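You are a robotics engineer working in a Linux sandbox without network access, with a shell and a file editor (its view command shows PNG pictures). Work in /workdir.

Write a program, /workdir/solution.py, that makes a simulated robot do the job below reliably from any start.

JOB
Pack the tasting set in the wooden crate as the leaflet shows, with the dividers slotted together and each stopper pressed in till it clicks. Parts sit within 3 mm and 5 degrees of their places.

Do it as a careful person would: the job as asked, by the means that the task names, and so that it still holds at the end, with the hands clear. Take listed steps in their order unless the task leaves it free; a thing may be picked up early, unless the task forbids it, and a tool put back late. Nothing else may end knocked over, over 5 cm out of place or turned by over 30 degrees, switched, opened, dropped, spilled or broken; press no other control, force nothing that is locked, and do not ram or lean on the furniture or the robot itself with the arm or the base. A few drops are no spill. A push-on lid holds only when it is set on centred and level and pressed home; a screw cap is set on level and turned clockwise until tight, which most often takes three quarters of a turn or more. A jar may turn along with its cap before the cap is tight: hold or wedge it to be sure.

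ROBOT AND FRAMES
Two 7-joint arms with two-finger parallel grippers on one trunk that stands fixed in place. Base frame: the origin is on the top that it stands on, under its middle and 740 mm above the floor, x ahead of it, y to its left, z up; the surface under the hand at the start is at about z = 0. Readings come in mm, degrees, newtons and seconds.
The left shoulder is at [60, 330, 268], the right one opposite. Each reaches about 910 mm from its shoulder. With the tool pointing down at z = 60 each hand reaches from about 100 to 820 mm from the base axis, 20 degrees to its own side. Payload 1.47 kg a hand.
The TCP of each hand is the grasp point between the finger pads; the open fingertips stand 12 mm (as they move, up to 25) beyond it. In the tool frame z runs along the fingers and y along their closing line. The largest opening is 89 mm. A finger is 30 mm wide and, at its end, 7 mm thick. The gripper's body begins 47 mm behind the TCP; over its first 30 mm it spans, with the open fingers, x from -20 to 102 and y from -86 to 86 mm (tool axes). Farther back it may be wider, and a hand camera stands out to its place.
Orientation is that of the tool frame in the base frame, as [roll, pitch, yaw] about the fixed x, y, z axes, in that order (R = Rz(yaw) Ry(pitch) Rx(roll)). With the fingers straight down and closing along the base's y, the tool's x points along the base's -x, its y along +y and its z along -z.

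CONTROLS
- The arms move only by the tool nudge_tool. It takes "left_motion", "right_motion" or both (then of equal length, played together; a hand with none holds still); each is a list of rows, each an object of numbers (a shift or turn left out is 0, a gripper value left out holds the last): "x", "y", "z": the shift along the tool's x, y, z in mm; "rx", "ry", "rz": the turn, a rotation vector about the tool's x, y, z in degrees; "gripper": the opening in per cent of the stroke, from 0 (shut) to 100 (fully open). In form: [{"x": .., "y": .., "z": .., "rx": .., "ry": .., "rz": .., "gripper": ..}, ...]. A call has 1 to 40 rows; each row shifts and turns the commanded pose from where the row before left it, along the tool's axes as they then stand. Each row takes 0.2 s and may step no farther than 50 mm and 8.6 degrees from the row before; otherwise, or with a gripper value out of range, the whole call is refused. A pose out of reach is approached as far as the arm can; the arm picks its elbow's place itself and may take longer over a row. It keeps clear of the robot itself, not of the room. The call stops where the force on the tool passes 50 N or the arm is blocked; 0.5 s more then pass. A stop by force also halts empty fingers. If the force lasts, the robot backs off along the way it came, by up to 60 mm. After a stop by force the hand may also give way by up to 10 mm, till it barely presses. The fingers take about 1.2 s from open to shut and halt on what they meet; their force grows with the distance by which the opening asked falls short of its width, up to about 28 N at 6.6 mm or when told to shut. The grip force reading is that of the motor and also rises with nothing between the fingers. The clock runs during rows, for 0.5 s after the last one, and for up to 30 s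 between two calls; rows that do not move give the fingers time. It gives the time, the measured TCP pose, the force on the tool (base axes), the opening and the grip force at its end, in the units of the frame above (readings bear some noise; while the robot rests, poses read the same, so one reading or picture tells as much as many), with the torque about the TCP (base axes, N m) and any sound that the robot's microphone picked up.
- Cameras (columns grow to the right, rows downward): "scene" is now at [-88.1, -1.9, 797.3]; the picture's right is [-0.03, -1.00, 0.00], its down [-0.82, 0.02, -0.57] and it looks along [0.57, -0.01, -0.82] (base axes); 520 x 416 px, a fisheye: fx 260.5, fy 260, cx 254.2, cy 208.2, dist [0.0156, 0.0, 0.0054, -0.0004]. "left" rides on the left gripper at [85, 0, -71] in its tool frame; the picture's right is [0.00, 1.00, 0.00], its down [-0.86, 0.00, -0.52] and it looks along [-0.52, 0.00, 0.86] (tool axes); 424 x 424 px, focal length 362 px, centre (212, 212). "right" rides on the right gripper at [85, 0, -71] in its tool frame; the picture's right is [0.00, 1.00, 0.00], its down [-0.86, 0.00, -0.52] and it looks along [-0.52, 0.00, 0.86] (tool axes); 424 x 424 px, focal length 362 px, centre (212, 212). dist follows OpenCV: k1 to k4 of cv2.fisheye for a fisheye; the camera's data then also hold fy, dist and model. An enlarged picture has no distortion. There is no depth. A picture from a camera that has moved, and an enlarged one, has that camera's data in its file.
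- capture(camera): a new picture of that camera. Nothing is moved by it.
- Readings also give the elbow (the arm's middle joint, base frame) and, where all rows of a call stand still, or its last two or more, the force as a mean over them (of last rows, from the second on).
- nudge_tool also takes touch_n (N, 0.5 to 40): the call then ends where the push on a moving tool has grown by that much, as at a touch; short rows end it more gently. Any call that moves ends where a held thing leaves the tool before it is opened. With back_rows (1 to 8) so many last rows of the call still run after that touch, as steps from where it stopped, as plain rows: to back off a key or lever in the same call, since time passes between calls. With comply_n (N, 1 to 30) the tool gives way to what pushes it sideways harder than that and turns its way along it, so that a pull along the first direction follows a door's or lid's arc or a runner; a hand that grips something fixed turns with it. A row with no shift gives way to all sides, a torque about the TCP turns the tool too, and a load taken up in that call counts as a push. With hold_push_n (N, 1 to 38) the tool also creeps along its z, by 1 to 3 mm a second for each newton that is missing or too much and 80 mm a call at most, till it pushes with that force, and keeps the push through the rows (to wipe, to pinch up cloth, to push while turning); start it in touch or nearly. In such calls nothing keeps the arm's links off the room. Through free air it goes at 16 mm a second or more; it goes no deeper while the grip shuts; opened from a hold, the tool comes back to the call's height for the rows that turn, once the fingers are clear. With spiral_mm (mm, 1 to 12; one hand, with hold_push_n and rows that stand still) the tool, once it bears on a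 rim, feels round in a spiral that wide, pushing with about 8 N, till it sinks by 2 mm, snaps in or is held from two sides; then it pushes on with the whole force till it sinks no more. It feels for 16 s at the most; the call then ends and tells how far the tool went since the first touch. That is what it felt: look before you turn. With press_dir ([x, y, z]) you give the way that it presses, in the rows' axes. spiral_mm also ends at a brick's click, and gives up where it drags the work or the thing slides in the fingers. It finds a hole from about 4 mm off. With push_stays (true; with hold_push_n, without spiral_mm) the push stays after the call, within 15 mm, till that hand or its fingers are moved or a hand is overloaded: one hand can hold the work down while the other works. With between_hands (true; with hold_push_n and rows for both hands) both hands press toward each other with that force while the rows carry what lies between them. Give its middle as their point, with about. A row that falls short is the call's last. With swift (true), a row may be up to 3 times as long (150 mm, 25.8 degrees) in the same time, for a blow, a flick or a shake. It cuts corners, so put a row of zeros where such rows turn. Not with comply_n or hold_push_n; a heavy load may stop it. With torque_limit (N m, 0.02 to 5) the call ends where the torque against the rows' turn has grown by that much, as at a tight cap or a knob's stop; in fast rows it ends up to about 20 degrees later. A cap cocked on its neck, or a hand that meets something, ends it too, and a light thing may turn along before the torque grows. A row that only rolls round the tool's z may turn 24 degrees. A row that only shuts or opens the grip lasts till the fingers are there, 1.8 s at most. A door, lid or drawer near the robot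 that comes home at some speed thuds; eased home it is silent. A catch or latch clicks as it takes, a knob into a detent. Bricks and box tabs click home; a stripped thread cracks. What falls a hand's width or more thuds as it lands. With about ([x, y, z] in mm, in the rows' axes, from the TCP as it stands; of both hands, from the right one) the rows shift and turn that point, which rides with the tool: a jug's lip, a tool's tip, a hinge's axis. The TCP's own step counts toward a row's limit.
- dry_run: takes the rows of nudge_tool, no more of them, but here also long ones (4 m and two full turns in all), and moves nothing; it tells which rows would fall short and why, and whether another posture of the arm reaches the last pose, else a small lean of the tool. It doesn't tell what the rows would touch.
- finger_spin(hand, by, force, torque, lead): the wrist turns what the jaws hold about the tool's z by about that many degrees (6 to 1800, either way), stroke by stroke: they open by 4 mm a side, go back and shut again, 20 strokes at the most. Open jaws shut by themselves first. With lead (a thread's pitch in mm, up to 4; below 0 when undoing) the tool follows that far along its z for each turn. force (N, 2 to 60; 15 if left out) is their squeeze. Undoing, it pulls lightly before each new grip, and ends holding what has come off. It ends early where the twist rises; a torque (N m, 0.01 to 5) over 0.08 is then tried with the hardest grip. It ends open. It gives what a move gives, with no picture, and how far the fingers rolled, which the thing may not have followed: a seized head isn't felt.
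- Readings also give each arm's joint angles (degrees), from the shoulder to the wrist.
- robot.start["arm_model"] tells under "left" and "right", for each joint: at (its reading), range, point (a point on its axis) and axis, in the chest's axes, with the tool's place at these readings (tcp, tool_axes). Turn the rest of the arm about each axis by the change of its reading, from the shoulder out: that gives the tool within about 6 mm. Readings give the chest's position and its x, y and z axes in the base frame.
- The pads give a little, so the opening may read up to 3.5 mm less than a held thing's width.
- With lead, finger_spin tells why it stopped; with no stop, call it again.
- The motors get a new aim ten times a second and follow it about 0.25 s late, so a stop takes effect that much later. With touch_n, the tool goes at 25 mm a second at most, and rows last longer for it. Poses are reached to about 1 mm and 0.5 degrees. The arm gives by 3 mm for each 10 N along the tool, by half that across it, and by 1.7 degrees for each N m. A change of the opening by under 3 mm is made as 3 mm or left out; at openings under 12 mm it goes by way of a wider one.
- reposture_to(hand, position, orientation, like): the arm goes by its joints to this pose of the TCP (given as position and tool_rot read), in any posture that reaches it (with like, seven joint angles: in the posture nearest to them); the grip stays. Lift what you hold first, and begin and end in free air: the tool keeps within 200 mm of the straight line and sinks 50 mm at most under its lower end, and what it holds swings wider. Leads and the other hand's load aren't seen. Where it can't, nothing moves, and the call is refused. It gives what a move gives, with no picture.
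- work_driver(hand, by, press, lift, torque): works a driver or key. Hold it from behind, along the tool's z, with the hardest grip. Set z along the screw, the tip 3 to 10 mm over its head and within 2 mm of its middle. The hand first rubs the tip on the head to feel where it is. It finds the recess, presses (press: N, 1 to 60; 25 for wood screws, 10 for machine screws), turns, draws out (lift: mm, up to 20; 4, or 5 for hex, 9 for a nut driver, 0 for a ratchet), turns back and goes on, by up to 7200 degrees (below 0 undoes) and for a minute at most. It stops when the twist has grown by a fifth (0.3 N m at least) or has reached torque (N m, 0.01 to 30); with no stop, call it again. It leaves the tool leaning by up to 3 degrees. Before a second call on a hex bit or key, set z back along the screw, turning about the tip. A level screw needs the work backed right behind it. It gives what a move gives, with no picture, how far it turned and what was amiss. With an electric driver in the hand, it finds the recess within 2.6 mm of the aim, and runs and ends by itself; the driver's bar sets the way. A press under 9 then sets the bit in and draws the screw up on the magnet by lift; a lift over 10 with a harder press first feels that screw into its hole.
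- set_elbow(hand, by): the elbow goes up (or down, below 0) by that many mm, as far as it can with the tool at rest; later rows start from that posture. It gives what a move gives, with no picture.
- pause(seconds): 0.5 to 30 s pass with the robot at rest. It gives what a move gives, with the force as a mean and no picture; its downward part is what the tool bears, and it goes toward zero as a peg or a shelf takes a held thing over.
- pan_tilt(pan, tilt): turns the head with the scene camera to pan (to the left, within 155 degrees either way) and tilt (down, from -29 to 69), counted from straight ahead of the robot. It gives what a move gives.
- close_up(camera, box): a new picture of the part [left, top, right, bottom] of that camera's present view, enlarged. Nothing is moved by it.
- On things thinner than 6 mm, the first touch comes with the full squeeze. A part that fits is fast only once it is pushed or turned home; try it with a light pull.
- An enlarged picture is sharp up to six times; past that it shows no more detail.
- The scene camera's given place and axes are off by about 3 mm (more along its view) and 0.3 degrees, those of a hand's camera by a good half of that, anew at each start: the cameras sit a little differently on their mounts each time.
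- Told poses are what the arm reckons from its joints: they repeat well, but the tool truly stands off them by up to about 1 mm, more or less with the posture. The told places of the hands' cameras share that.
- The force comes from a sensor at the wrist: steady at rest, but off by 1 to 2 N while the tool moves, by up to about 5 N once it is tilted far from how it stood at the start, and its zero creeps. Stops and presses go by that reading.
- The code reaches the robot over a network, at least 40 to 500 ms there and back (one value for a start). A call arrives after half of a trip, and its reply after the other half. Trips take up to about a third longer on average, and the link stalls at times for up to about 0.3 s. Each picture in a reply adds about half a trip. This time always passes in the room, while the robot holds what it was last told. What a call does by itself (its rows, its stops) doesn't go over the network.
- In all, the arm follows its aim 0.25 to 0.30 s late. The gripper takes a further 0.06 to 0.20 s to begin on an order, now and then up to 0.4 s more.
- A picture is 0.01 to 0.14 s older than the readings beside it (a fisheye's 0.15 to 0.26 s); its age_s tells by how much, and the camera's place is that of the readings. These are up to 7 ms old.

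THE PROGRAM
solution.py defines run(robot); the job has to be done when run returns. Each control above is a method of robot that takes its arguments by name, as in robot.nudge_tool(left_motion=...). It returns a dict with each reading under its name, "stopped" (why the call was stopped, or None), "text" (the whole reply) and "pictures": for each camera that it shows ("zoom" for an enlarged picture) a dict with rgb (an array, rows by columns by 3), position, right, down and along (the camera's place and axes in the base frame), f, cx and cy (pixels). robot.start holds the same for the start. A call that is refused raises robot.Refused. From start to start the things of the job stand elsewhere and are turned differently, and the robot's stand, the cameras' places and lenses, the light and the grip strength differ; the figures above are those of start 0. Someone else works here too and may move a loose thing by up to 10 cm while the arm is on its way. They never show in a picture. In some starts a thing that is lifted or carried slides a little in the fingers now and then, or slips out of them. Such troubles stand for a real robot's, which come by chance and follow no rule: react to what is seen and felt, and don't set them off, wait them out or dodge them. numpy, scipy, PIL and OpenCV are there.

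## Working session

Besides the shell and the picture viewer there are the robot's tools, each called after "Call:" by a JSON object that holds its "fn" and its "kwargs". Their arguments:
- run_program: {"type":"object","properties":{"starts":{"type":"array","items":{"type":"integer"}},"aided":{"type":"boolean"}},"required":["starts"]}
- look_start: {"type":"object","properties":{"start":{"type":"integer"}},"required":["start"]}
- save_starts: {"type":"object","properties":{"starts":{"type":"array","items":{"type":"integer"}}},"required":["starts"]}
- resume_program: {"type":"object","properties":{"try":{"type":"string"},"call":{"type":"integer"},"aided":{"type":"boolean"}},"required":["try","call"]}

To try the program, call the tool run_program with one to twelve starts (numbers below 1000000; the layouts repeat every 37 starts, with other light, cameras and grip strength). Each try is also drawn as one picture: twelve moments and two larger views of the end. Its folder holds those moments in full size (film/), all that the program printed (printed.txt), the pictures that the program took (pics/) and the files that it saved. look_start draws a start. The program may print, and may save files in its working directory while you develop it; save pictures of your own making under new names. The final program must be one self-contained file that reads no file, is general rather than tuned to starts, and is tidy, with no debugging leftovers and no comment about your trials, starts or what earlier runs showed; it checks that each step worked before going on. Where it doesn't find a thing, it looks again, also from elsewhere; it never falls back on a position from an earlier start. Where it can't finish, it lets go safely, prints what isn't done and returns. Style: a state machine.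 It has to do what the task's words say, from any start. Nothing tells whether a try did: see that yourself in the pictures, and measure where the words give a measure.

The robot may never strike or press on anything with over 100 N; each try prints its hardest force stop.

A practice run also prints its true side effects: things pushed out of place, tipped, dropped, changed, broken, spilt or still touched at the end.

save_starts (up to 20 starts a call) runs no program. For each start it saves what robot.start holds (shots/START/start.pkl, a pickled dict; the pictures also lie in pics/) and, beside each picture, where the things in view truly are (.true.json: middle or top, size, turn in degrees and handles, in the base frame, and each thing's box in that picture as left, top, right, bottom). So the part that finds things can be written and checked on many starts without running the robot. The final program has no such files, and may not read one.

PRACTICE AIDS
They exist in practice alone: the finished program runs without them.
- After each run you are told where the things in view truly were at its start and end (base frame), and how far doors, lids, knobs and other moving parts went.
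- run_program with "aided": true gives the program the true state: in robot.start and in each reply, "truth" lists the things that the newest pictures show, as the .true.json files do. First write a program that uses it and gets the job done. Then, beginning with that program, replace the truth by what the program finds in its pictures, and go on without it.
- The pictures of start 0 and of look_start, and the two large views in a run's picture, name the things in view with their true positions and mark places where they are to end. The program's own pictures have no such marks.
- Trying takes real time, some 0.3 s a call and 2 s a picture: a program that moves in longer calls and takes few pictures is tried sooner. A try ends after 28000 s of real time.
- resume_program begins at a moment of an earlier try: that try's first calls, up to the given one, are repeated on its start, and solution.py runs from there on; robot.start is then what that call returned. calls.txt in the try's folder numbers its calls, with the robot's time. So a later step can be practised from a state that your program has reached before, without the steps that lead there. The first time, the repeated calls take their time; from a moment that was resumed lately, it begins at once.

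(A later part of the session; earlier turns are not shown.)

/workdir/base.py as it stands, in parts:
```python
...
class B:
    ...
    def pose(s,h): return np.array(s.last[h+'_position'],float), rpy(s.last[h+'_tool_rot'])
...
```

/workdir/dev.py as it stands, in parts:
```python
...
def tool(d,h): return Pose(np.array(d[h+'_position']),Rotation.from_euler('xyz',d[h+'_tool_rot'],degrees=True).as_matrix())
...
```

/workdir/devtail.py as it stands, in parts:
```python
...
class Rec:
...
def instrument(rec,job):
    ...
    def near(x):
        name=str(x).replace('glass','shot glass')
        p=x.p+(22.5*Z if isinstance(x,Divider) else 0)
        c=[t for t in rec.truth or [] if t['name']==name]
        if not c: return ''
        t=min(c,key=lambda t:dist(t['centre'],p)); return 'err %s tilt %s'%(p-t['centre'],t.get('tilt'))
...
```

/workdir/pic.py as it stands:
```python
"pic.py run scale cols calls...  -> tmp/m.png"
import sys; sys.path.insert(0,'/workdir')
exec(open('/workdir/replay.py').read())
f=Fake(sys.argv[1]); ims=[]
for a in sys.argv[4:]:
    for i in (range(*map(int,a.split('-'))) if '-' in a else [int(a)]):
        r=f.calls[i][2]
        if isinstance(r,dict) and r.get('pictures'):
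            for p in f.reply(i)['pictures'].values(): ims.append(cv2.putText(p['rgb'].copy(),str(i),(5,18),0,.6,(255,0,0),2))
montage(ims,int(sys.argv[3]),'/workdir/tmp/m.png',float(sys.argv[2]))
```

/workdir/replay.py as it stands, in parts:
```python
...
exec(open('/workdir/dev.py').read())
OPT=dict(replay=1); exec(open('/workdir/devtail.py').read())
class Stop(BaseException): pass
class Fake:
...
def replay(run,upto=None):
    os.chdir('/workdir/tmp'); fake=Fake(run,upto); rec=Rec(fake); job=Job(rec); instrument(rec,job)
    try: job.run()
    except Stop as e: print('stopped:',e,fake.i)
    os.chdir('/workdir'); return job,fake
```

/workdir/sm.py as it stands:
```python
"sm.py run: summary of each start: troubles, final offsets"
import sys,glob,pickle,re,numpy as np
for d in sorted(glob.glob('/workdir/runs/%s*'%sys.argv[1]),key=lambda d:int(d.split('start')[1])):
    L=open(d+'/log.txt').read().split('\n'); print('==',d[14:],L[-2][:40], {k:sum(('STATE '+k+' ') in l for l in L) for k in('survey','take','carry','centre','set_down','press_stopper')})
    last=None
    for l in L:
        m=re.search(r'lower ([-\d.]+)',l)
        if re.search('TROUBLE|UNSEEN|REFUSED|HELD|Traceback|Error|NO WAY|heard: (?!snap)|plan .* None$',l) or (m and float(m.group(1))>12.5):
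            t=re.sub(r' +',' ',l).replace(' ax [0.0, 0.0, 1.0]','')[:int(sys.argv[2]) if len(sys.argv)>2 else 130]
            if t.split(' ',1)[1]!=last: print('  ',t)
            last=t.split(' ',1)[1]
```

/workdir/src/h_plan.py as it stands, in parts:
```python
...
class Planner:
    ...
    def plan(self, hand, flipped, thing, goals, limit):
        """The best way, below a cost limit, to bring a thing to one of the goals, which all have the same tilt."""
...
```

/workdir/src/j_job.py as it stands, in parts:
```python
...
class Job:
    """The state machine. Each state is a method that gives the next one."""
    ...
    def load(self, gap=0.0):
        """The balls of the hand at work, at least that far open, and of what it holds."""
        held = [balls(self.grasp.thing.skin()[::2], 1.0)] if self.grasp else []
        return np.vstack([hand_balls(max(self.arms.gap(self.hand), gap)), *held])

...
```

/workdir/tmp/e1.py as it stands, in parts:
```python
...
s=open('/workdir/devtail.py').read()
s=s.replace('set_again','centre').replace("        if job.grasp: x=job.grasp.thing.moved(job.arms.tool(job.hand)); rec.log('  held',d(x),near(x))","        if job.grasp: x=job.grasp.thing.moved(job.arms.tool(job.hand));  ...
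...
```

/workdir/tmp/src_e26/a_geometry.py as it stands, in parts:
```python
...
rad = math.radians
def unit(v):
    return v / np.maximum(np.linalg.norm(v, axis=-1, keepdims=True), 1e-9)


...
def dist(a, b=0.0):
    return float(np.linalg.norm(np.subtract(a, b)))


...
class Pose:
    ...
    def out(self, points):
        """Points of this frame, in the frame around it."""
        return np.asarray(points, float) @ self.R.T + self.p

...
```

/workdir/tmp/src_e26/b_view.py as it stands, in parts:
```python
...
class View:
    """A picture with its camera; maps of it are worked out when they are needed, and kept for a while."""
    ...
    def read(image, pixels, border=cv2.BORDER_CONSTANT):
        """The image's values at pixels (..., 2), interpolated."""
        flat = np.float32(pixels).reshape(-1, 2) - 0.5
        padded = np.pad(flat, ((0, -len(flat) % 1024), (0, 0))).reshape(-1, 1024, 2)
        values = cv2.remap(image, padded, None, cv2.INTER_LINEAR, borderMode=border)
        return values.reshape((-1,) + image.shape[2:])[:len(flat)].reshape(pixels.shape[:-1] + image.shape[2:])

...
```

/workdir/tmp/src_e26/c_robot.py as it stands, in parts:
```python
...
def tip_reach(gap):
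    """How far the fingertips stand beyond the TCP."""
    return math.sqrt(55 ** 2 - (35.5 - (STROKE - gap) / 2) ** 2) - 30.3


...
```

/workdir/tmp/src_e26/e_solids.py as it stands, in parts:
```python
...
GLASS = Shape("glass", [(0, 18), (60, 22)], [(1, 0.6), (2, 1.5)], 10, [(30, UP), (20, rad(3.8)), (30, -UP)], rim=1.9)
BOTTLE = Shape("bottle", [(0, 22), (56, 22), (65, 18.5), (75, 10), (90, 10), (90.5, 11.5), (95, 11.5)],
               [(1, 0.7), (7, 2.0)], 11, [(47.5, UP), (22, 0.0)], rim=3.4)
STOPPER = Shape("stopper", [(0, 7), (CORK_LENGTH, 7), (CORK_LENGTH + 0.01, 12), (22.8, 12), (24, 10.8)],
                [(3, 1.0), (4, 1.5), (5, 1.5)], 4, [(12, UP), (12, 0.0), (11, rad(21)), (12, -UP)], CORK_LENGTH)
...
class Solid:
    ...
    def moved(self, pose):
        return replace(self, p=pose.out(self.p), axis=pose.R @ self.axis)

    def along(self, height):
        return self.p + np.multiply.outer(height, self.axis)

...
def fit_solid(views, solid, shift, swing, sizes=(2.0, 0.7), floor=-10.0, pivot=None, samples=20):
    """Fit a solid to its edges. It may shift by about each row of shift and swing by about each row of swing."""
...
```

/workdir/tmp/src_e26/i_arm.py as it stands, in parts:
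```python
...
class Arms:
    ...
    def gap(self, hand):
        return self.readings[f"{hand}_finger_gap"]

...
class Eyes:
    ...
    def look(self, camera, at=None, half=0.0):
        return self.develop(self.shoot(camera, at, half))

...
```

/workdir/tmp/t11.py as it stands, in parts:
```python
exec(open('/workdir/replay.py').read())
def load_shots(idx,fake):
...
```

View /workdir/tmp/m.png

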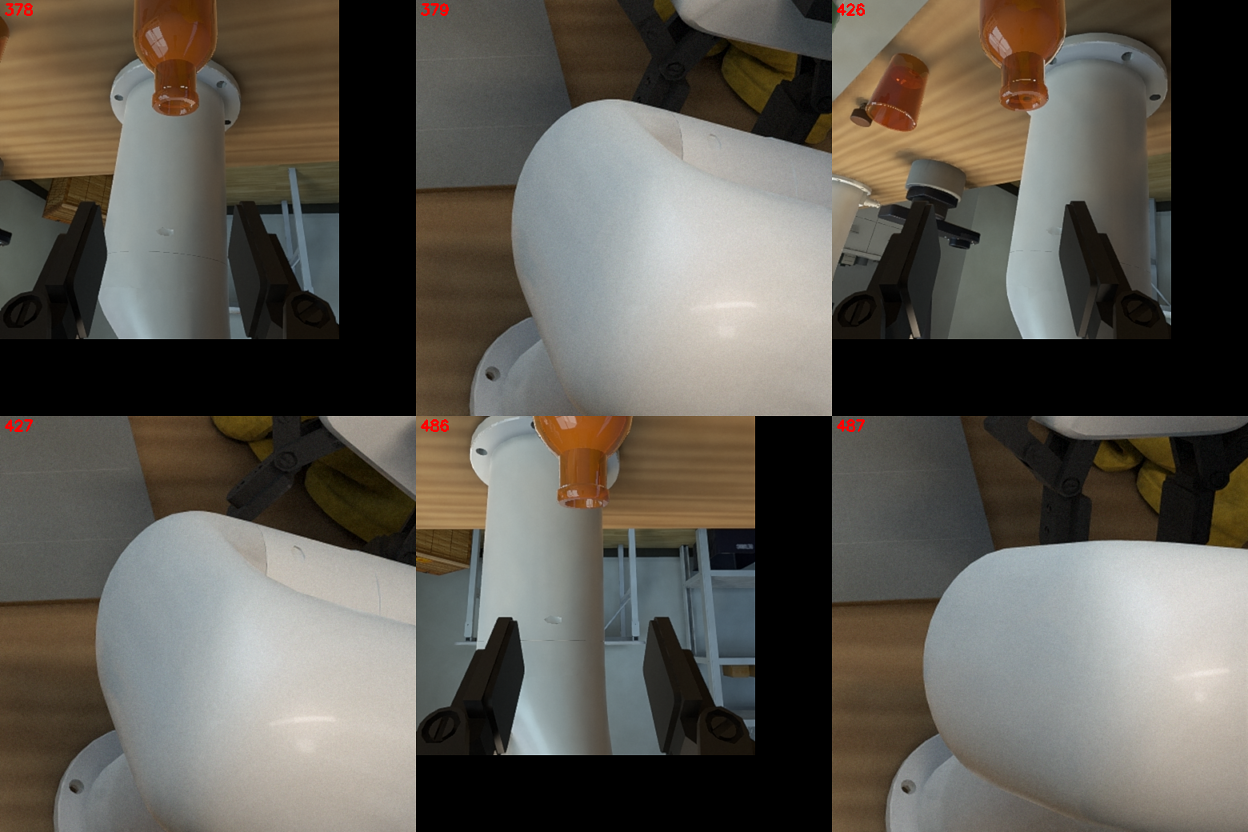

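```bash
cd /workdir && cat src/c_robot.py
```

```text
# ---------------------------------------------------------------- the robot's own shape

SIDE, OTHER = {"left": -1, "right": 1}, {"left": "right", "right": "left"}
JOINT_LOW = np.radians([-175, -116, -175, -3, -175, -95, -175])
JOINT_HIGH = np.radians([175, 118, 175, 181, 175, 178, 175])
STROKE = 88.8
CAMERA_AT = np.array([85.3, 0.0, -70.6])     # in the tool frame
CAMERA_DIP = rad(58.84)                      # below level, with the tool pointing down
FINGERS_DOWN = np.diag([-1.0, 1.0, -1.0])


def tool_down(yaw, lean=0.0):
    return about_z(yaw) @ turn(lean * Y) @ FINGERS_DOWN


def shoulder(hand):
    return np.array([60.0, -330.0 * SIDE[hand], 268.0])


def forward(hand, q):
    """TCP, tool axes, joint places and joint axes for joint angles (..., 7)."""
    links = [shoulder(hand), (0, 0, 0), (0, 0, 293), (52.5, 0, 0), (-77.5, 0, 342.5), (0, 0, 0), (-76, 0, 97)]
    R = np.broadcast_to(np.eye(3), q.shape[:-1] + (3, 3))
    p, places, axes = 0.0, [], []
    for i, link in enumerate(links):
        axis = Y if i % 2 else SIDE[hand] * Z
        p = p + R @ np.array(link, float)
        places.append(p)
        axes.append(R @ axis)
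        R = R @ turn(q[..., i, None] * axis)
    return p + 149.8 * R[..., 2], R * [-1, -1, 1], np.stack(places, -2), np.stack(axes, -2)


def joint_margin(q):
    return np.minimum(q - JOINT_LOW, JOINT_HIGH - q).min(-1)


def follow(hand, q, p, R, steps=8):
    """The joints that a straight move to (p, R) ends in, kept off their limits, and how far it falls short."""
    p0, R0, _, _ = forward(hand, q)
    swing = rotvec(R @ R0.swapaxes(-1, -2))
    for part in [*np.linspace(0, 1, steps + 1)[1:], 1, 1, 1]:
        tcp, tool, places, axes = forward(hand, q)
        error = np.concatenate([p0 + part * (p - p0) - tcp,
                                300 * rotvec(turn(part * swing) @ R0 @ tool.swapaxes(-1, -2))], -1)
        J = np.concatenate([np.cross(axes, tcp[..., None, :] - places), 300 * axes], -1)
        solver = J @ np.linalg.inv(J.swapaxes(-1, -2) @ J + 60 * np.eye(6))
        relief = np.clip(q, JOINT_LOW + rad(18), JOINT_HIGH - rad(18)) - q
        step = relief + (solver @ (error - (relief[..., None, :] @ J)[..., 0, :])[..., None])[..., 0]
        step *= np.minimum(1, 0.5 / np.abs(step).max(-1, keepdims=True).clip(1e-9))
        q = np.clip(q + step, JOINT_LOW + rad(2), JOINT_HIGH - rad(2))
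    return q, np.linalg.norm(error, axis=-1)


def posture(hand, p, R, flipped=False):
    """An elbow-up posture for tool poses, and how far it falls short. With the wrist flipped, it reaches nearer in."""
    reach = p - 200 * R[..., 2] - shoulder(hand)
    azimuth = np.arctan2(reach[..., 1], reach[..., 0])
    yaw = np.arctan2(-R[..., 1, 0] - R[..., 0, 1], R[..., 1, 1] - R[..., 0, 0])
    seed = np.radians([80, -25, -80, 140, 150, -45, 15] if flipped else [0, -25, 0, 125, 0, 80, 180])
    q = np.broadcast_to(seed, azimuth.shape + (7,)).copy()
    q[..., 0] += SIDE[hand] * azimuth
    q[..., 6] = wrap(q[..., 6] + SIDE[hand] * (azimuth - yaw)).clip(-rad(165), rad(165))
    return follow(hand, q, p, R, 10)


def is_flipped(q):
    return abs(q[4]) > rad(125)


def written_like(q, other):
    """Of the two sets of shoulder angles that give a posture, the one nearer to another posture's."""
    twin = np.r_[wrap(q[0] + math.pi), -q[1], wrap(q[2] + math.pi), q[3:]]
    return min(q, twin, key=lambda angles: np.abs(angles - other).sum())


def tip_reach(gap):
    """How far the fingertips stand beyond the TCP."""
    return math.sqrt(55 ** 2 - (35.5 - (STROKE - gap) / 2) ** 2) - 30.3


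def box_points(xs, ys, zs, spacing):
    """Points on the faces of a box."""
    ticks = [np.linspace(a, b, max(2, math.ceil(abs(b - a) / spacing) + 1)) for a, b in (xs, ys, zs)]
    grid = np.stack(np.meshgrid(*ticks, indexing="ij"), -1)
    face = np.ones(grid.shape[:3], bool)
    face[1:-1, 1:-1, 1:-1] = False
    return grid[face]


def balls(points, radius=0.0):
    return np.column_stack([points, np.broadcast_to(radius, len(points))])


def finger_parts(gap):
    """The convex parts of one finger, each as balls (x, y, z, radius) in the tool frame."""
    y, tip = gap / 2, tip_reach(gap)
    elbow = [np.interp(gap, [0, 44, STROKE], v) for v in ([46, 64, 79], [-45, -53, -70])]
    link = [(x, *yz) for yz in np.linspace((y + 11, tip - 46), elbow, 7) for x in (-4, 4)]
    return [balls(box_points((-15.5, 15.5), (y, y + 7), (tip - 43, tip), 8)),
            balls(box_points((-9, 9), (y + 7, y + 13.5), (tip - 43, tip - 10), 9)),
            balls(link, 7.5)]


def finger_balls(gap):
    finger = np.vstack(finger_parts(gap))
    return np.vstack([finger, finger * [1, -1, 1, 1]])


def hand_balls(gap):
    body = [(x * w, y, z, 10) for z, w in ((-57, 13), (-80, 17), (-105, 21), (-135, 24))
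            for x in (-1, 1) for y in (-41, -20, 0, 20, 41)]
    back = [(-41, y, z, 11) for y in (-9, 9) for z in (-93, -112)]
    camera = [(96, 0, -84, 20), (75, 0, -101, 8), (55, 0, -114, 8)]
    wrist = [(0, 0, z, 44) for z in (-170, -205, -245)] + [(0, y, -172, 13) for y in (-48, 48)]
    return np.vstack([finger_balls(gap), body, back, camera, wrist])


def arm_balls(hand, q):
    """Balls along the forearm and wrist for postures (..., 7)."""
    places = forward(hand, q)[2]
    elbow, wrist, flange = places[..., 3, :], places[..., 4, :], places[..., 6, :]
    centres = np.stack([elbow + t * (wrist - elbow) for t in (0, 0.3, 0.55, 0.8, 1)] + [(wrist + flange) / 2], -2)
    return centres, np.array([85, 80, 75, 70, 65, 50.0])


def hide_robot(view, joints, tools, gaps, own=None):
    """Mark what the arms, the fingers and the head's mast hide in a view."""
    around = unit(box_points((-1, 1), (-1, 1), (-1, 1), 1))

    def capsule(a, b, radius):
        for t in np.linspace(0, 1, 5)[:-1]:
            view.hide(np.vstack([a + (b - a) * s + radius * around for s in (t, t + 0.25)]))
    view.hide(box_points((-100, 76), (-28, 28), (95, 108), 200))
    view.hide(np.vstack([53 * heading(np.linspace(0, 6.3, 16)) + z * Z for z in (0, 60)]))
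    capsule(np.array([-20.0, 0, 110]), np.array([-90.0, 0, 520]), 22)
    for hand in SIDE:
        places, axes = forward(hand, joints[hand])[2:]
        foot = shoulder(hand) * [1, 1, 0]
        view.hide(np.vstack([foot + r * heading(np.linspace(0, 6.3, 16)) + z * Z for r, z in ((66, 0), (56, 230))]))
        capsule(places[1] - 55 * axes[1], places[1] + 55 * axes[1], 68)
        capsule(places[1], places[3], 85)
        for part in finger_parts(gaps[hand]):
            for flip in (1, -1):
                hull = (part[:, None, :3] + (part[:, None, 3:] + 0.4) * around).reshape(-1, 3)
                view.hide(tools[hand].out(hull * [1, flip, 1]))
        if hand != own:
            capsule(places[3], places[4], 80)
            capsule(places[4], tools[hand].out([0, 0, -95]), 62)
            capsule(tools[hand].out([30, 0, -125]), tools[hand].out([96, 0, -84]), 20)


def calibrate_mount(views):
    """The shift of a hand's camera, found from the outline of its open fingers. Views are in the tool frame."""
    y = STROKE / 2
    edges = mirrored(np.vstack([line((11, y + 0.7, 12), (-10, y + 0.7, 12), (0, -0.7, 0.7), 1.2),
                                line((-15, y + 0.2, 6), (-15, y + 0.25, -15), (-0.7, -0.7, 0), 1.2),
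                                line((16, y + 6.7, 9), (16, y + 6.7, 2), Y, 0.6),
                                line((14.2, y + 3, 11.5), (14.2, y + 6, 11.5), Z, 0.2)]), 1)

    def score(shifts, blur):
        points, total = edges[:, :3] - shifts[:, None], 0
        for view in views:
            step = view.steps(view.colour(blur), points, edges[:, 3:], 1.3 * blur + 0.3)
            total = total + (strength(step, 0.4) - 0.5 * soft(step[..., 0], 0.4)).mean(1)
        return total / len(views)
    shift, _ = maximise(lambda s: score(s, 2.5), [0, 0, 0], [1.8] * 3, 7, 200)
    return maximise(lambda s: score(s, 0.8), shift, [0.4] * 3)
```

```bash
cd /workdir && python3 sm.py 035_start95 170; python3 sm.py 035_start107 150
```

```text
== 035_start95 1530/2528   REPOSTURE right {'survey': 4, 'take': 36, 'carry': 34, 'centre': 3, 'set_down': 7, 'press_stopper': 3}
   220/403 lower 44.3 xy [0.6 0.8] F [-1.7, 0.3, 0.4]
   292/525 TROUBLE take stopped in row 5 (left hand): the held thing left the tool; the commanded pose is now the measured one
   391/694 plan blue bottle [ 515.5 -290.5 22.7] ax [1.0, 0.09, 0.04] None
   509/896 HELD orange bottle [ 514.7 -409.2 90.3] ax [-0.01, -1.0, 0.01] changed 0.6 err [-0.3 4.8 -0.7] tilt 90 gap 43.8
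   516/907 HELD orange bottle [ 454.8 -504.6 118.7] ax [0.0, -0.0, 1.0] changed 0.6 err [-0.2 -0.6 -4.3] tilt 1 gap 43.8
   556/975 plan blue bottle [ 515.5 -290.5 22.7] ax [1.0, 0.09, 0.04] None
   610/1078 NO WAY [ 590. -516.7 117.8]
   742/1263 HELD stopper [ 84.8 -114. 80.6] ax [0.02, 0.1, 0.99] changed 3.3 gap 24.1
   749/1270 HELD stopper [316.5 66.5 189.7] changed 3.3 gap 24.1
   764/1287 HELD stopper [315. 65.5 190.6] changed 3.3 gap 24.1
   777/1304 HELD stopper [316.3 67.7 190.1] changed 3.3 gap 24.1
   793/1322 HELD stopper [315.6 64.3 189.9] changed 3.3 gap 24.1
   808/1339 HELD stopper [314.2 65.6 190.1] changed 3.3 gap 24.1
   821/1354 HELD stopper [317.5 65.7 190.3] changed 3.3 gap 24.1
   827/1364 TROUBLE seat_stopper the stopper doesn't go in
   1114/1804 NO WAY [ 220.6 -255.8 150.2]
   1129/1839 TROUBLE take the fingers didn't get hold of the orange glass
   1218/2003 HELD orange glass [257.2 -39.2 123. ] ax [-0.0, -0.0, 1.0] changed 7.3 err [ -0.8 -55.2 78. ] tilt 0 gap 41.3
   1219/2003 TROUBLE carry the orange glass can't be put there as it is held
   1277/2101 TROUBLE take the blue glass isn't seen where it was
   1350/2229 NO WAY [ 260. -220. 150.2]
== 035_start107 2338/4176   REPOSTURE right {'survey': 11, 'take': 31, 'carry': 24, 'centre': 0, 'set_down': 3, 'press_stopper': 3}
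   166/309 TROUBLE carry stopped in row 11 (left hand): the held thing left the tool; the commanded pose is now the measured one
   314/596 TROUBLE take the fingers didn't get hold of the long divider
   415/791 plan long divider [359.6 89.2 14.2] yaw -96.2 None
   415/791 TROUBLE choose nothing of this step can be reached
   565/1094 plan long divider [489.3 89.7 58.6] yaw 84.8 None
   573/1110 TROUBLE take the fallen long divider isn't seen where it was
   694/1350 plan long divider [359.1 90.1 15.3] yaw -95.2 None
   694/1350 TROUBLE choose nothing of this step can be reached
   828/1616 plan long divider [488. 66.6 61. ] yaw 84.3 None
   840/1642 TROUBLE take the fingers didn't get hold of the long divider
   982/1919 plan long divider [480.1 91.8 60.3] yaw 84.6 None
   988/1934 TROUBLE take the fallen long divider isn't seen where it was
   1122/2197 plan long divider [477.2 67.9 60.2] yaw 84.9 None
   1137/2228 TROUBLE take the fingers didn't get hold of the long divider
   1257/2460 plan long divider [415.5 254.9 52.1] yaw -101.2 None
   1270/2487 TROUBLE take stopped in row 1 (left hand): the held thing left the tool; the commanded pose is now the measured one
   1375/2680 plan long divider [422.1 257. 47.1] yaw -97.6 None
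   1441/2811 lower 40.6 xy [0.2 0.3] F [-0.2, 0.3, 1.0]
   1499/2910 lower 39.9 xy [ 0. -0.5] F [0.2, -0.5, 0.2]
   1549/2989 lower 40.8 xy [ 0.6 -0.6] F [-0.2, -0.4, 0.1]
   2074/3730 TROUBLE take stopped in row 5 (right hand): the held thing left the tool; the commanded pose is now the measured one
```

```bash
cd /workdir && awk -F/ '($1+0>=725 && $1+0<=900)' runs/035_start95/log.txt | cut -c1-190 | grep -v "crate\|mat \|fit take_stock\|STATE\|drift" | head -60; python3 pic.py 035_start95 0.7 4 730-766
```

```text
727/1241   offset blue bottle [ 0.1 -0.2] q0.44 err [ 1.  -0.3 -0.5] tilt 0
727/1241   plan stopper [  86.1 -110.    12. ] ax [0.0, 0.0, 1.0] right b-15 w24 c0/6/4 lean 15/15 way [0. 0. 1.] to stopper [316.8  66.  120. ] ax [0.0, 0.0, 1.0]
736/1254   fit track stopper [  85.8 -111.    12. ] ax [0.0, 0.0, 1.0] moved [-0.3 -1.   0. ] 0deg q0.68 
738/1260   gap 24.1
742/1263   HELD stopper [  84.8 -114.    80.6] ax [0.02, 0.1, 0.99] changed 3.3  gap 24.1
749/1270   HELD stopper [316.5  66.5 189.7] ax [0.0, 0.0, 1.0] changed 3.3  gap 24.1
750/1270   offset green bottle [-0.8  0.8] q0.65 err [ 0.1  0.9 -0.5] tilt 0
755/1280   lower 10.3 xy [0.3 0.2] F [-1.8, 0.6, 0.7]
764/1287   HELD stopper [315.   65.5 190.6] ax [0.0, 0.0, 1.0] changed 3.3  gap 24.1
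765/1287   offset green bottle [-0.9  0.8] q0.66 err [ 0.1  0.2 -0.5] tilt 0
768/1295   lower 10.3 xy [0.3 0.3] F [-1.7, 0.5, 1.0]
777/1304   HELD stopper [316.3  67.7 190.1] ax [0.0, 0.0, 1.0] changed 3.3  gap 24.1
778/1304   offset green bottle [-0.7  0.6] q0.65 err [ 0.2  0.  -0.5] tilt 0
781/1311   lower 10.3 xy [-0.2  0.5] F [-1.6, 0.6, 1.1]
793/1322   HELD stopper [315.6  64.3 189.9] ax [0.0, 0.0, 1.0] changed 3.3  gap 24.1
794/1322   offset green bottle [-0.9  0.6] q0.66 err [ 0.3  0.3 -0.5] tilt 0
798/1331   lower 10.1 xy [0.6 0.4] F [-1.5, 0.4, 0.9]
808/1339   HELD stopper [314.2  65.6 190.1] ax [0.0, 0.0, 1.0] changed 3.3  gap 24.1
809/1339   offset green bottle [-0.8  0.8] q0.66 err [ 0.3  0.3 -0.5] tilt 0
812/1347   lower 10.2 xy [ 0.3 -0.1] F [-1.5, 0.7, 1.1]
821/1354   HELD stopper [317.5  65.7 190.3] ax [0.0, 0.0, 1.0] changed 3.3  gap 24.1
822/1354   offset green bottle [-1.   0.9] q0.66 err [ 0.1  0.3 -0.5] tilt 0
825/1362   lower 10.3 xy [0.4 0.3] F [-1.8, 0.3, 1.3]
827/1364 TROUBLE seat_stopper the stopper doesn't go in
837/1386   lower -1.2 xy [0.5 0.2] F [-1.6, 0.9, 1.0]
840/1390   plan stopper [ 605. -400.   12.] ax [0.0, 0.0, 1.0] right b0 w24 c0/3/4 lean 0/0 way [0. 0. 1.] to stopper [316.1  66.3 120. ] ax [0.0, 0.0, 1.0]
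847/1395   fit track stopper [ 606.6 -394.9   12. ] ax [0.0, 0.0, 1.0] moved [1.6 5.1 0. ] 0deg q0.52 
851/1403   gap 24.1
866/1420   offset green bottle [-0.9  0.8] q0.71 err [ 0.4  0.6 -0.5] tilt 0
869/1429   lower 0.3 xy [-0.1  0.1] F [-1.9, 0.3, 1.1]
879/1439   offset green bottle [0.7 0.3] q0.47 err [-0.2 -1.2 -0.5] tilt 0
880/1442   gap 0.0
884/1449   lower 1.7 xy [-0.   0.7] F [-1.9, 0.7, 1.3]
885/1450   shift [-0.1  0.1 -2.5] [315.9  65.8 147.6] F [-1.7  0.   5.7]
886/1451   shift [ 0.  -0.2 -2.5] [316.3  66.2 147.4] F [-2.7 -0.9  9.5]
887/1452   shift [-0.3 -0.5 -2.5] [316.4  66.1 147.3] F [-3.4 -1.2 12.5]
888/1454   shift [-0.6 -0.6 -2.5] [316.4  66.4 147.2] F [-3.7 -1.8 17.2]
889/1455   shift [-0.7 -0.8 -2.5] [316.3  66.3 147. ] F [-2.5 -1.2 19.5]
890/1456    ['heard: snap']
890/1456   shift [-0.3 -0.6 -2.5] [316.1  66.3 146.2] F [-2.7 -1.8 22. ]
891/1458   shift [0.3 0.6 2.5] [316.1  64.8 147.3] F [-1.7  0.7  0.9]
897/1464   offset green bottle [-0.4  0.9] q0.48 err [-0.6 -1.3 -0.5] tilt 0
897/1464   plan stopper [ 187.5 -116.3   19.6] ax [-0.0, -0.89, 0.46] left b60 w24 c3/7/18 lean 13/60 way [0. 0. 1.] to stopper [258.9  64.1 120. ] ax [0.0, 0.0, 1.0]
```

View /workdir/tmp/m.png

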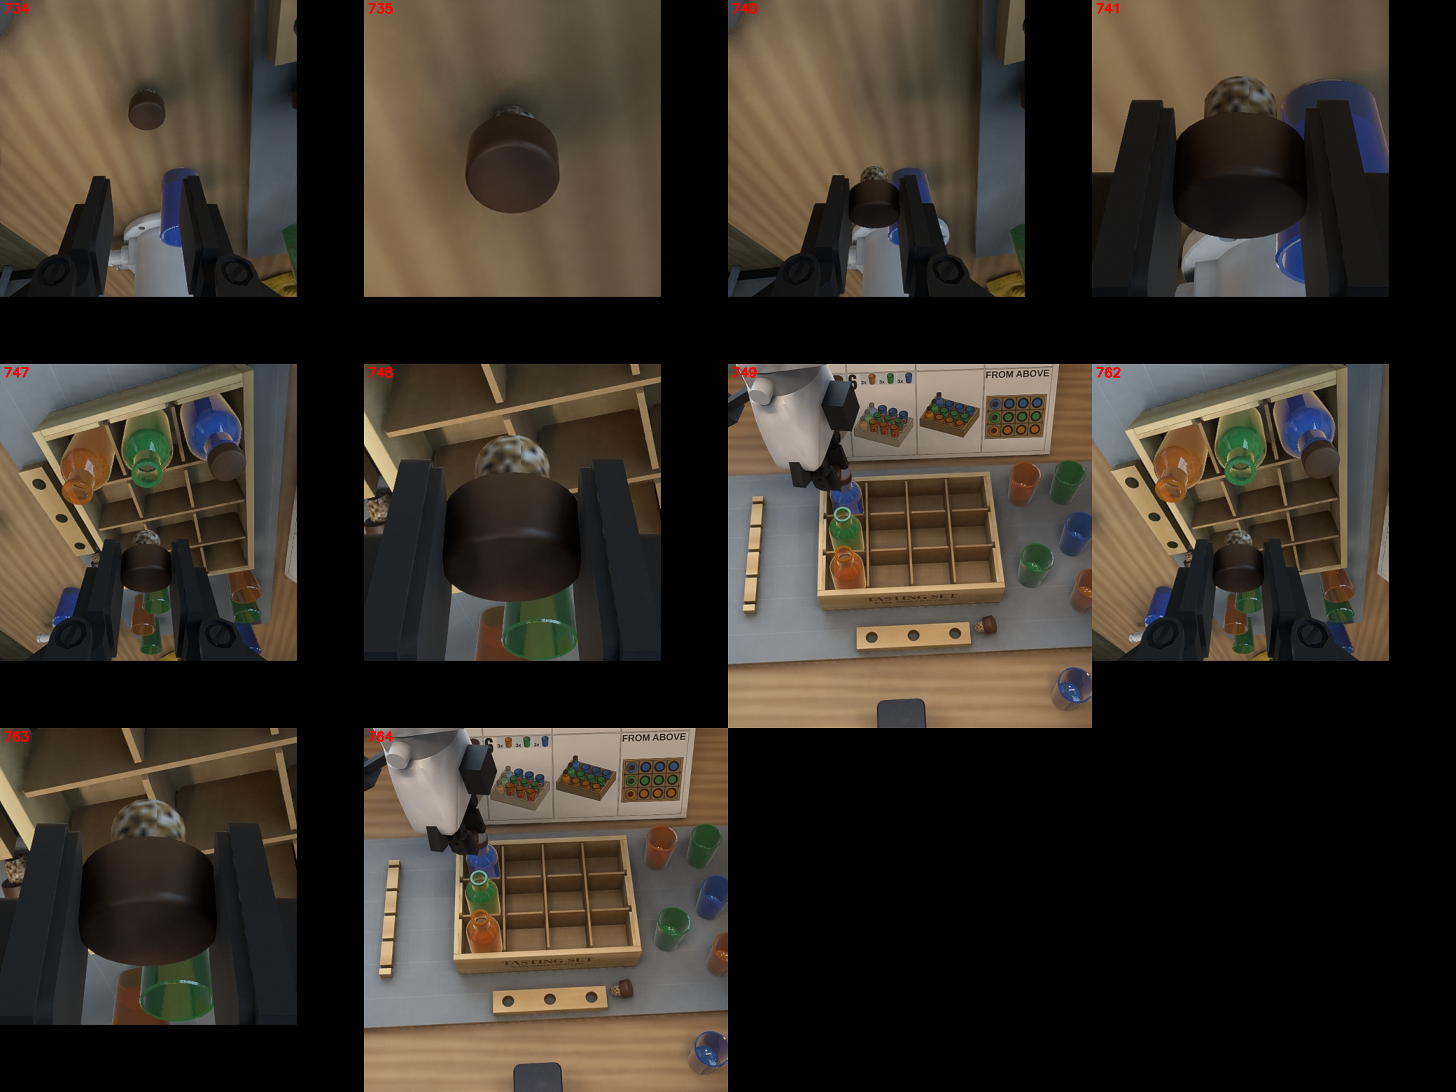

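```bash
cd /workdir && grep -h "HELD" runs/03[1-5]*/log.txt runs/02[5-9]*/log.txt | awk '{$1="";print}' | grep -v divider | cut -c1-150 | awk '!s[$3 $4 $(NF-3)]++' | head -70; cat dev.py | head -20
```

```text
 HELD blue glass [ 185.3 -326.5 101.2] ax [-0.3, 0.0, 0.95] changed 0.6 err [-0.7 -0.5 -3.8] tilt 20 gap 43.1
 HELD orange glass [396.5 -43.6 106.7] ax [-0.1, 0.01, 0.99] changed 0.2 err [ 2.5 -1.6 -2.3] tilt 1 gap 43.9
 HELD orange glass [259.8 158.2 116.8] ax [-0.0, -0.0, 1.0] changed 0.2 err [ 1.8 1.2 -2.2] tilt 5 gap 43.9
 HELD green bottle [367.1 215. 133.9] ax [-0.0, -0.0, 1.0] changed 0.7 err [ 0.1 -0. 2.9] tilt 1 gap 21.2
 HELD orange glass [309.7 158.2 116. ] ax [0.0, -0.0, 1.0] changed 0.6 err [ 0.7 -0.8 -4. ] tilt 1 gap 41.2
 HELD blue glass [424.4 101.9 115.7] ax [0.0, 0.01, 1.0] changed 0.2 err [ 0.4 -1.1 -4.3] tilt 0 gap 41.6
 HELD orange bottle [ 176.6 -359.5 119.8] ax [-0.23, 0.01, 0.97] changed 0.9 err [-2.4 0.5 -1.2] tilt 15 gap 44.1
 HELD stopper [ 84.8 -114. 80.6] ax [0.02, 0.1, 0.99] changed 3.3 gap 24.1
 HELD stopper [316.5 66.5 189.7] ax [0.0, 0.0, 1.0] changed 3.3 gap 24.1
 HELD stopper [315. 65.5 190.6] ax [0.0, 0.0, 1.0] changed 3.3 gap 24.1
 HELD stopper [316.3 67.7 190.1] ax [0.0, 0.0, 1.0] changed 3.3 gap 24.1
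 HELD stopper [315.6 64.3 189.9] ax [0.0, 0.0, 1.0] changed 3.3 gap 24.1
 HELD stopper [314.2 65.6 190.1] ax [0.0, 0.0, 1.0] changed 3.3 gap 24.1
 HELD stopper [317.5 65.7 190.3] ax [0.0, 0.0, 1.0] changed 3.3 gap 24.1
 HELD orange glass [257.2 -39.2 123. ] ax [-0.0, -0.0, 1.0] changed 7.3 err [ -0.8 -55.2 78. ] tilt 0 gap 41.3
 HELD blue glass [424.8 59.3 124.8] ax [0.0, -0.0, 1.0] changed 9.1 err [-1.2 1.3 1.8] tilt 1 gap 41.2
 HELD blue glass [423.7 59.3 115.8] ax [0.0, -0.0, 1.0] changed 0.3 err [-5.3 2.3 -4.2] tilt 15 gap 43.9
 HELD blue glass [424.7 59.3 116.5] ax [-0.0, -0.0, 1.0] changed 0.3 err [-5.3 2.3 -4.5] tilt 15 gap 43.9
 HELD blue glass [423.4 57.2 115.4] ax [0.0, -0.0, 1.0] changed 0.3 err [-5.6 1.2 -4.6] tilt 15 gap 43.6
 HELD blue glass [422.7 60.1 116.3] ax [-0.0, -0.0, 1.0] changed 0.3 err [-6.3 1.1 -4.7] tilt 15 gap 43.2
 HELD blue glass [425.2 58.1 115.8] ax [-0.0, -0.0, 1.0] changed 0.3 err [-5.8 0.1 -4.2] tilt 15 gap 43.2
import sys,glob,time; sys.path.insert(0,'/workdir')
from tools import *
for _f in sorted(glob.glob('/workdir/src/*.py')): exec(compile(open(_f).read(),_f,'exec'))
np.set_printoptions(precision=1,suppress=True,linewidth=170)
def tool(d,h): return Pose(np.array(d[h+'_position']),Rotation.from_euler('xyz',d[h+'_tool_rot'],degrees=True).as_matrix())
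def hide(v,st,own=None): hide_robot(v,{h:np.radians(st[h+'_joint angles']) for h in SIDE},{h:tool(st,h) for h in SIDE},{h:st[h+'_finger_gap'] for h in SIDE},own)
MOUNT=Pose(CAMERA_AT,turn(np.radians([-24.39,-24.39,87.58])))
def dataset(s):
    r='009_start%d'%s; V={}
    for h,names in (('right','ABCD'),('left','RK')):
        C={n:P(r,n) for n in names}; cast=np.median([colour_cast(c['rgb']) for c in C.values()],0)
        vs=[View(c,cast) for c in C.values()]
        for v in vs: v.pose=MOUNT
        sh,q=calibrate_mount(vs)
        for n,v in zip(names,vs):
            v.pose=tool(C[n]['state'],h)@MOUNT.shifted(sh); hide(v,C[n]['state'],h); V[n]=v
    cast=colour_cast(P(r,'SR')['rgb'])
    for n in ('SL','SR'):
        c=P(r,n); V[n]=View(c,cast); hide(V[n],c['state'])
    return V
```

```bash
cd /workdir && sed -i "s#glob.glob('/workdir/src/\*.py')#glob.glob(__import__('os').environ.get('SRC','/workdir/src')+'/*.py')#" dev.py && ls tmp/src_e26 runs | head -120 | tr '\n' ' '; nproc; free -g | head -2; df -h /workdir | tail -1
cat > tmp/g1.py <<'E'
import sys,os
exec(open('/workdir/replay.py').read())
run=sys.argv[1]; out=[]
os.makedirs('/workdir/tmp/w_'+run,exist_ok=True); os.chdir('/workdir/tmp/w_'+run)
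fake=Fake(run); rec=Rec(fake); job=Job(rec); instrument(rec,job)
sg=job.sight_grasp; look=job.eyes.look; last=[None]
def lk(*a,**k):
    last[0]=look(*a,**k); return last[0]
job.eyes.look=lk
def g(view):
    gr=job.grasp; tool=job.arms.tool(job.hand); i=fake.i
    sg(view)
    if isinstance(gr.thing,Solid):
        v=last[0] if gr.thing.shape is STOPPER else view
        name=str(gr.thing).replace('glass','shot glass'); x=gr.thing.moved(tool)
        c=[t for t in rec.truth or [] if t['name']==name and dist(t['centre'],x.p)<25]
        out.append(dict(i=i,view=dict(rgb=v.rgb,cast=v.cast,p=v.pose.p,R=v.pose.R,f=v.f,centre=v.centre,free=v.free.astype(np.uint8)),shape=gr.thing.shape.name,colour=gr.thing.colour,p=gr.thing.p,axis=gr.thing.axis,width=gr.width,tool=(tool.p,tool.R),after=(job.grasp.thing.p,job.grasp.thing.axis),truth=c[0] if c else None,plan=(job.plan.grasp.thing.p,job.plan.grasp.thing.axis),gap=job.arms.gap(job.hand)))
job.sight_grasp=g
try: job.run()
except Stop as e: print('stopped',e,fake.i)
pickle.dump(out,open('/workdir/tmp/inhand_%s.pkl'%run,'wb')); print(run,len(out),fake.i,len(fake.calls))
E
for r in $(ls runs | grep ^035); do SRC=/workdir/tmp/src_e26 OMP_NUM_THREADS=1 python3 tmp/g1.py $r > tmp/g1_$r.txt 2>&1 & done; wait; tail -qn2 tmp/g1_035*.txt | cut -c1-150
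```

```text
runs: 002_start1 004_start0 005_start28 006_start0 007_start0 008_start3 009_start37 009_start40 009_start42 009_start44 009_start47 009_start48 009_start55 009_start56 009_start57 009_start58 009_start63 009_start65 010_start0 011_start0 012_start0 013_start0 014_start0 015_start0 016_start0 017_start0 018_start0 019_start0 020_start0 021_start0 021_start1 022_start0 022_start1 022_start2 023_start0 023_start1 023_start2 023_start4 024_start0 024_start1 024_start3 024_start4 024_start5 024_start6 025_start14 025_start16 025_start5 025_start7 025_start9 026_start10 026_start11 026_start12 026_start13 026_start4 026_start7 026_start8 026_start9 027_start10 027_start12 027_start13 027_start16 027_start21 027_start26 027_start3 027_start9 028_start1 028_start15 028_start17 028_start18 028_start19 028_start6 028_start7 028_start8 029_start1 029_start15 029_start17 029_start18 029_start19 029_start20 029_start22 029_start8 030_start0 030_start13 030_start18 030_start19 030_start2 030_start20 030_start22 030_start4 031_start13 032_start18 033_start13 034_start18 035_start101 035_start102 035_start103 035_start104 035_start105 035_start107 035_start109 035_start95 036_start29  tmp/src_e26: a_geometry.py b_view.py c_robot.py d_fixtures.py e_solids.py f_dividers.py g_world.py h_plan.py i_arm.py j_job.py 2
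               total        used        free      shared  buff/cache   available
Mem:               3           0           3           0           0           3
/dev/vda        252G  6.2G   75G   8% /
Not done: blue bottle not packed, stopper of the blue bottle not clicked in
035_start101 32 1288 1288
The tasting set is packed.
035_start102 36 1067 1067
The tasting set is packed.
035_start103 34 982 982
The tasting set is packed.
035_start104 46 1331 1331
stopped diverged at 526: dry_run was pause 526
035_start105 6 526 1133
stopped diverged at 694: dry_run was pause 694
035_start107 0 694 2338
stopped diverged at 621: dry_run was pause 621
035_start109 4 621 1333
stopped diverged at 1277: dry_run was pause 1277
035_start95 40 1277 1530
```

```bash
cd /workdir && sed -i 's/OPT=dict(replay=1)/OPT=dict(replay=1,most=10)/' replay.py && (for r in 035_start107 035_start109; do SRC=/workdir/tmp/src_e26 OMP_NUM_THREADS=1 python3 tmp/g1.py $r > tmp/g1_$r.txt 2>&1 & done; wait); tail -qn1 tmp/g1_035*.txt | cut -c1-150
cat > tmp/g2.py <<'E'
import sys,os,pickle
exec(open('/workdir/dev.py').read())
def mk(v):
    x=View(dict(rgb=v['rgb'],position=v['p'],right=v['R'][:,0],down=v['R'][:,1],along=v['R'][:,2],f=v['f'],cx=v['centre'][0],cy=v['centre'][1]),v['cast']); x.free=v['free'].astype(np.float32); return x
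SH={'glass':GLASS,'bottle':BOTTLE,'stopper':STOPPER}
D=[(f[-7:-4],d) for f in sorted(glob.glob('/workdir/tmp/inhand_*.pkl')) for d in pickle.load(open(f,'rb'))]
if __name__=='__main__':
  for run,d in D:
    tool=Pose(*d['tool']); solid=Solid(SH[d['shape']],d['colour'],d['p'],d['axis']).moved(tool); views=[mk(d['view'])]
    x,y,z=tool.R.T; pads=tool.out((tip_reach(d['width'])-8)*Z)
    top=fit_solid(views,solid,0.6*tool.R.T,rad(1)*y)[1]; s='%s %d %s %s top %.2f'%(run,d['i'],d['colour'],d['shape'],top); t=d['truth']
    show=top<0.3
    if t: e=dist(t['centre'],solid.p); s+=' (err %.1f tilt %s/%.0f)'%(e,t.get('tilt'),np.degrees(solid.tilt)); show|=e>3.5
    for shift,swing,lead in ((5*unit(y[2]*y-Z),[],0.1),([2*x,2*z],rad(10)*y,0.15)):
        seen,value=fit_solid(views,solid,shift,swing,(4.0,2.0,0.7),pivot=pads); ch=dist(seen.along(-seen.shape.half),solid.along(-solid.shape.half))
        s+=' | %.2f ch %.1f'%(value,ch)+(' err %.1f tilt %.0f'%(dist(t['centre'],seen.p),np.degrees(seen.tilt)) if t else '')
        show|=value>top+0.07 and ch>2.5
    if show: print(s)
  print(len(D))
E
python3 tmp/g2.py
```

```text
035_start101 32 1288 1288
035_start102 36 1067 1067
035_start103 34 982 982
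035_start104 46 1331 1331
035_start105 6 526 1133
035_start107 36 2338 2338
035_start109 41 1333 1333
035_start95 40 1277 1530
101 958 blue glass top 0.57 (err 3.9 tilt 20/17) | 0.46 ch 2.8 err 1.3 tilt 17 | 0.56 ch 2.1 err 6.8 tilt 21
101 964 blue glass top 0.66 (err 3.6 tilt 3/0) | 0.63 ch 1.4 err 2.5 tilt 0 | 0.66 ch 2.2 err 5.6 tilt 3
103 365 green bottle top 0.51 (err 0.9 tilt 0/0) | 0.49 ch 1.2 err 1.2 tilt 0 | 0.59 ch 3.9 err 4.4 tilt 1
103 424 blue bottle top 0.41 (err 0.7 tilt 0/0) | 0.50 ch 3.4 err 3.8 tilt 0 | 0.51 ch 4.8 err 6.8 tilt 3
103 557 brown stopper top 0.00 | 0.00 ch 0.0 | 0.00 ch 0.0
103 644 orange glass top 0.55 (err 3.8 tilt 1/6) | 0.50 ch 0.6 err 3.4 tilt 6 | 0.46 ch 15.5 err 9.2 tilt 17
104 910 orange glass top 0.54 (err 4.1 tilt 1/0) | 0.50 ch 4.1 err 1.0 tilt 0 | 0.45 ch 22.3 err 10.5 tilt 22
104 968 blue glass top 0.62 (err 4.4 tilt 0/0) | 0.61 ch 5.6 err 1.7 tilt 0 | 0.65 ch 4.3 err 2.1 tilt 1
104 1272 green glass top 0.67 (err 1.3 tilt 2/0) | 0.59 ch 0.0 err 1.3 tilt 0 | 0.76 ch 7.4 err 5.7 tilt 6
107 1620 green bottle top 0.55 (err 0.7 tilt 0/0) | 0.52 ch 0.1 err 0.6 tilt 0 | 0.62 ch 5.3 err 7.5 tilt 3
107 2134 orange glass top 0.00 | 0.00 ch 0.0 | 0.00 ch 0.0
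109 597 orange bottle top 0.00 (err 2.8 tilt 15/13) | 0.00 ch 0.0 err 2.8 tilt 13 | 0.00 ch 0.0 err 2.8 tilt 13
109 604 orange bottle top 0.46 (err 3.9 tilt 2/0) | 0.38 ch 0.5 err 4.1 tilt 0 | 0.48 ch 10.0 err 6.8 tilt 9
109 739 green bottle top 0.47 (err 1.2 tilt 0/0) | 0.43 ch 0.1 err 1.2 tilt 0 | 0.56 ch 5.6 err 6.4 tilt 3
109 876 brown stopper top 0.58 | 0.59 ch 0.0 | 0.65 ch 12.7
109 1166 orange glass top 0.00 | 0.00 ch 0.0 | 0.00 ch 0.0
t95 509 orange bottle top 0.71 (err 4.8 tilt 90/90) | 0.62 ch 0.2 err 4.9 tilt 90 | 0.52 ch 16.8 err 10.1 tilt 103
t95 516 orange bottle top 0.57 (err 4.3 tilt 1/0) | 0.60 ch 2.0 err 2.4 tilt 0 | 0.48 ch 15.4 err 11.0 tilt 12
t95 741 brown stopper top 0.36 | 0.50 ch 0.3 | 0.52 ch 4.3
t95 919 brown stopper top 0.62 | 0.59 ch 0.4 | 0.74 ch 7.0
t95 927 brown stopper top 0.51 | 0.55 ch 0.7 | 0.58 ch 5.3
t95 1218 orange glass top 0.13 | 0.52 ch 7.4 | 0.46 ch 19.8
271
```

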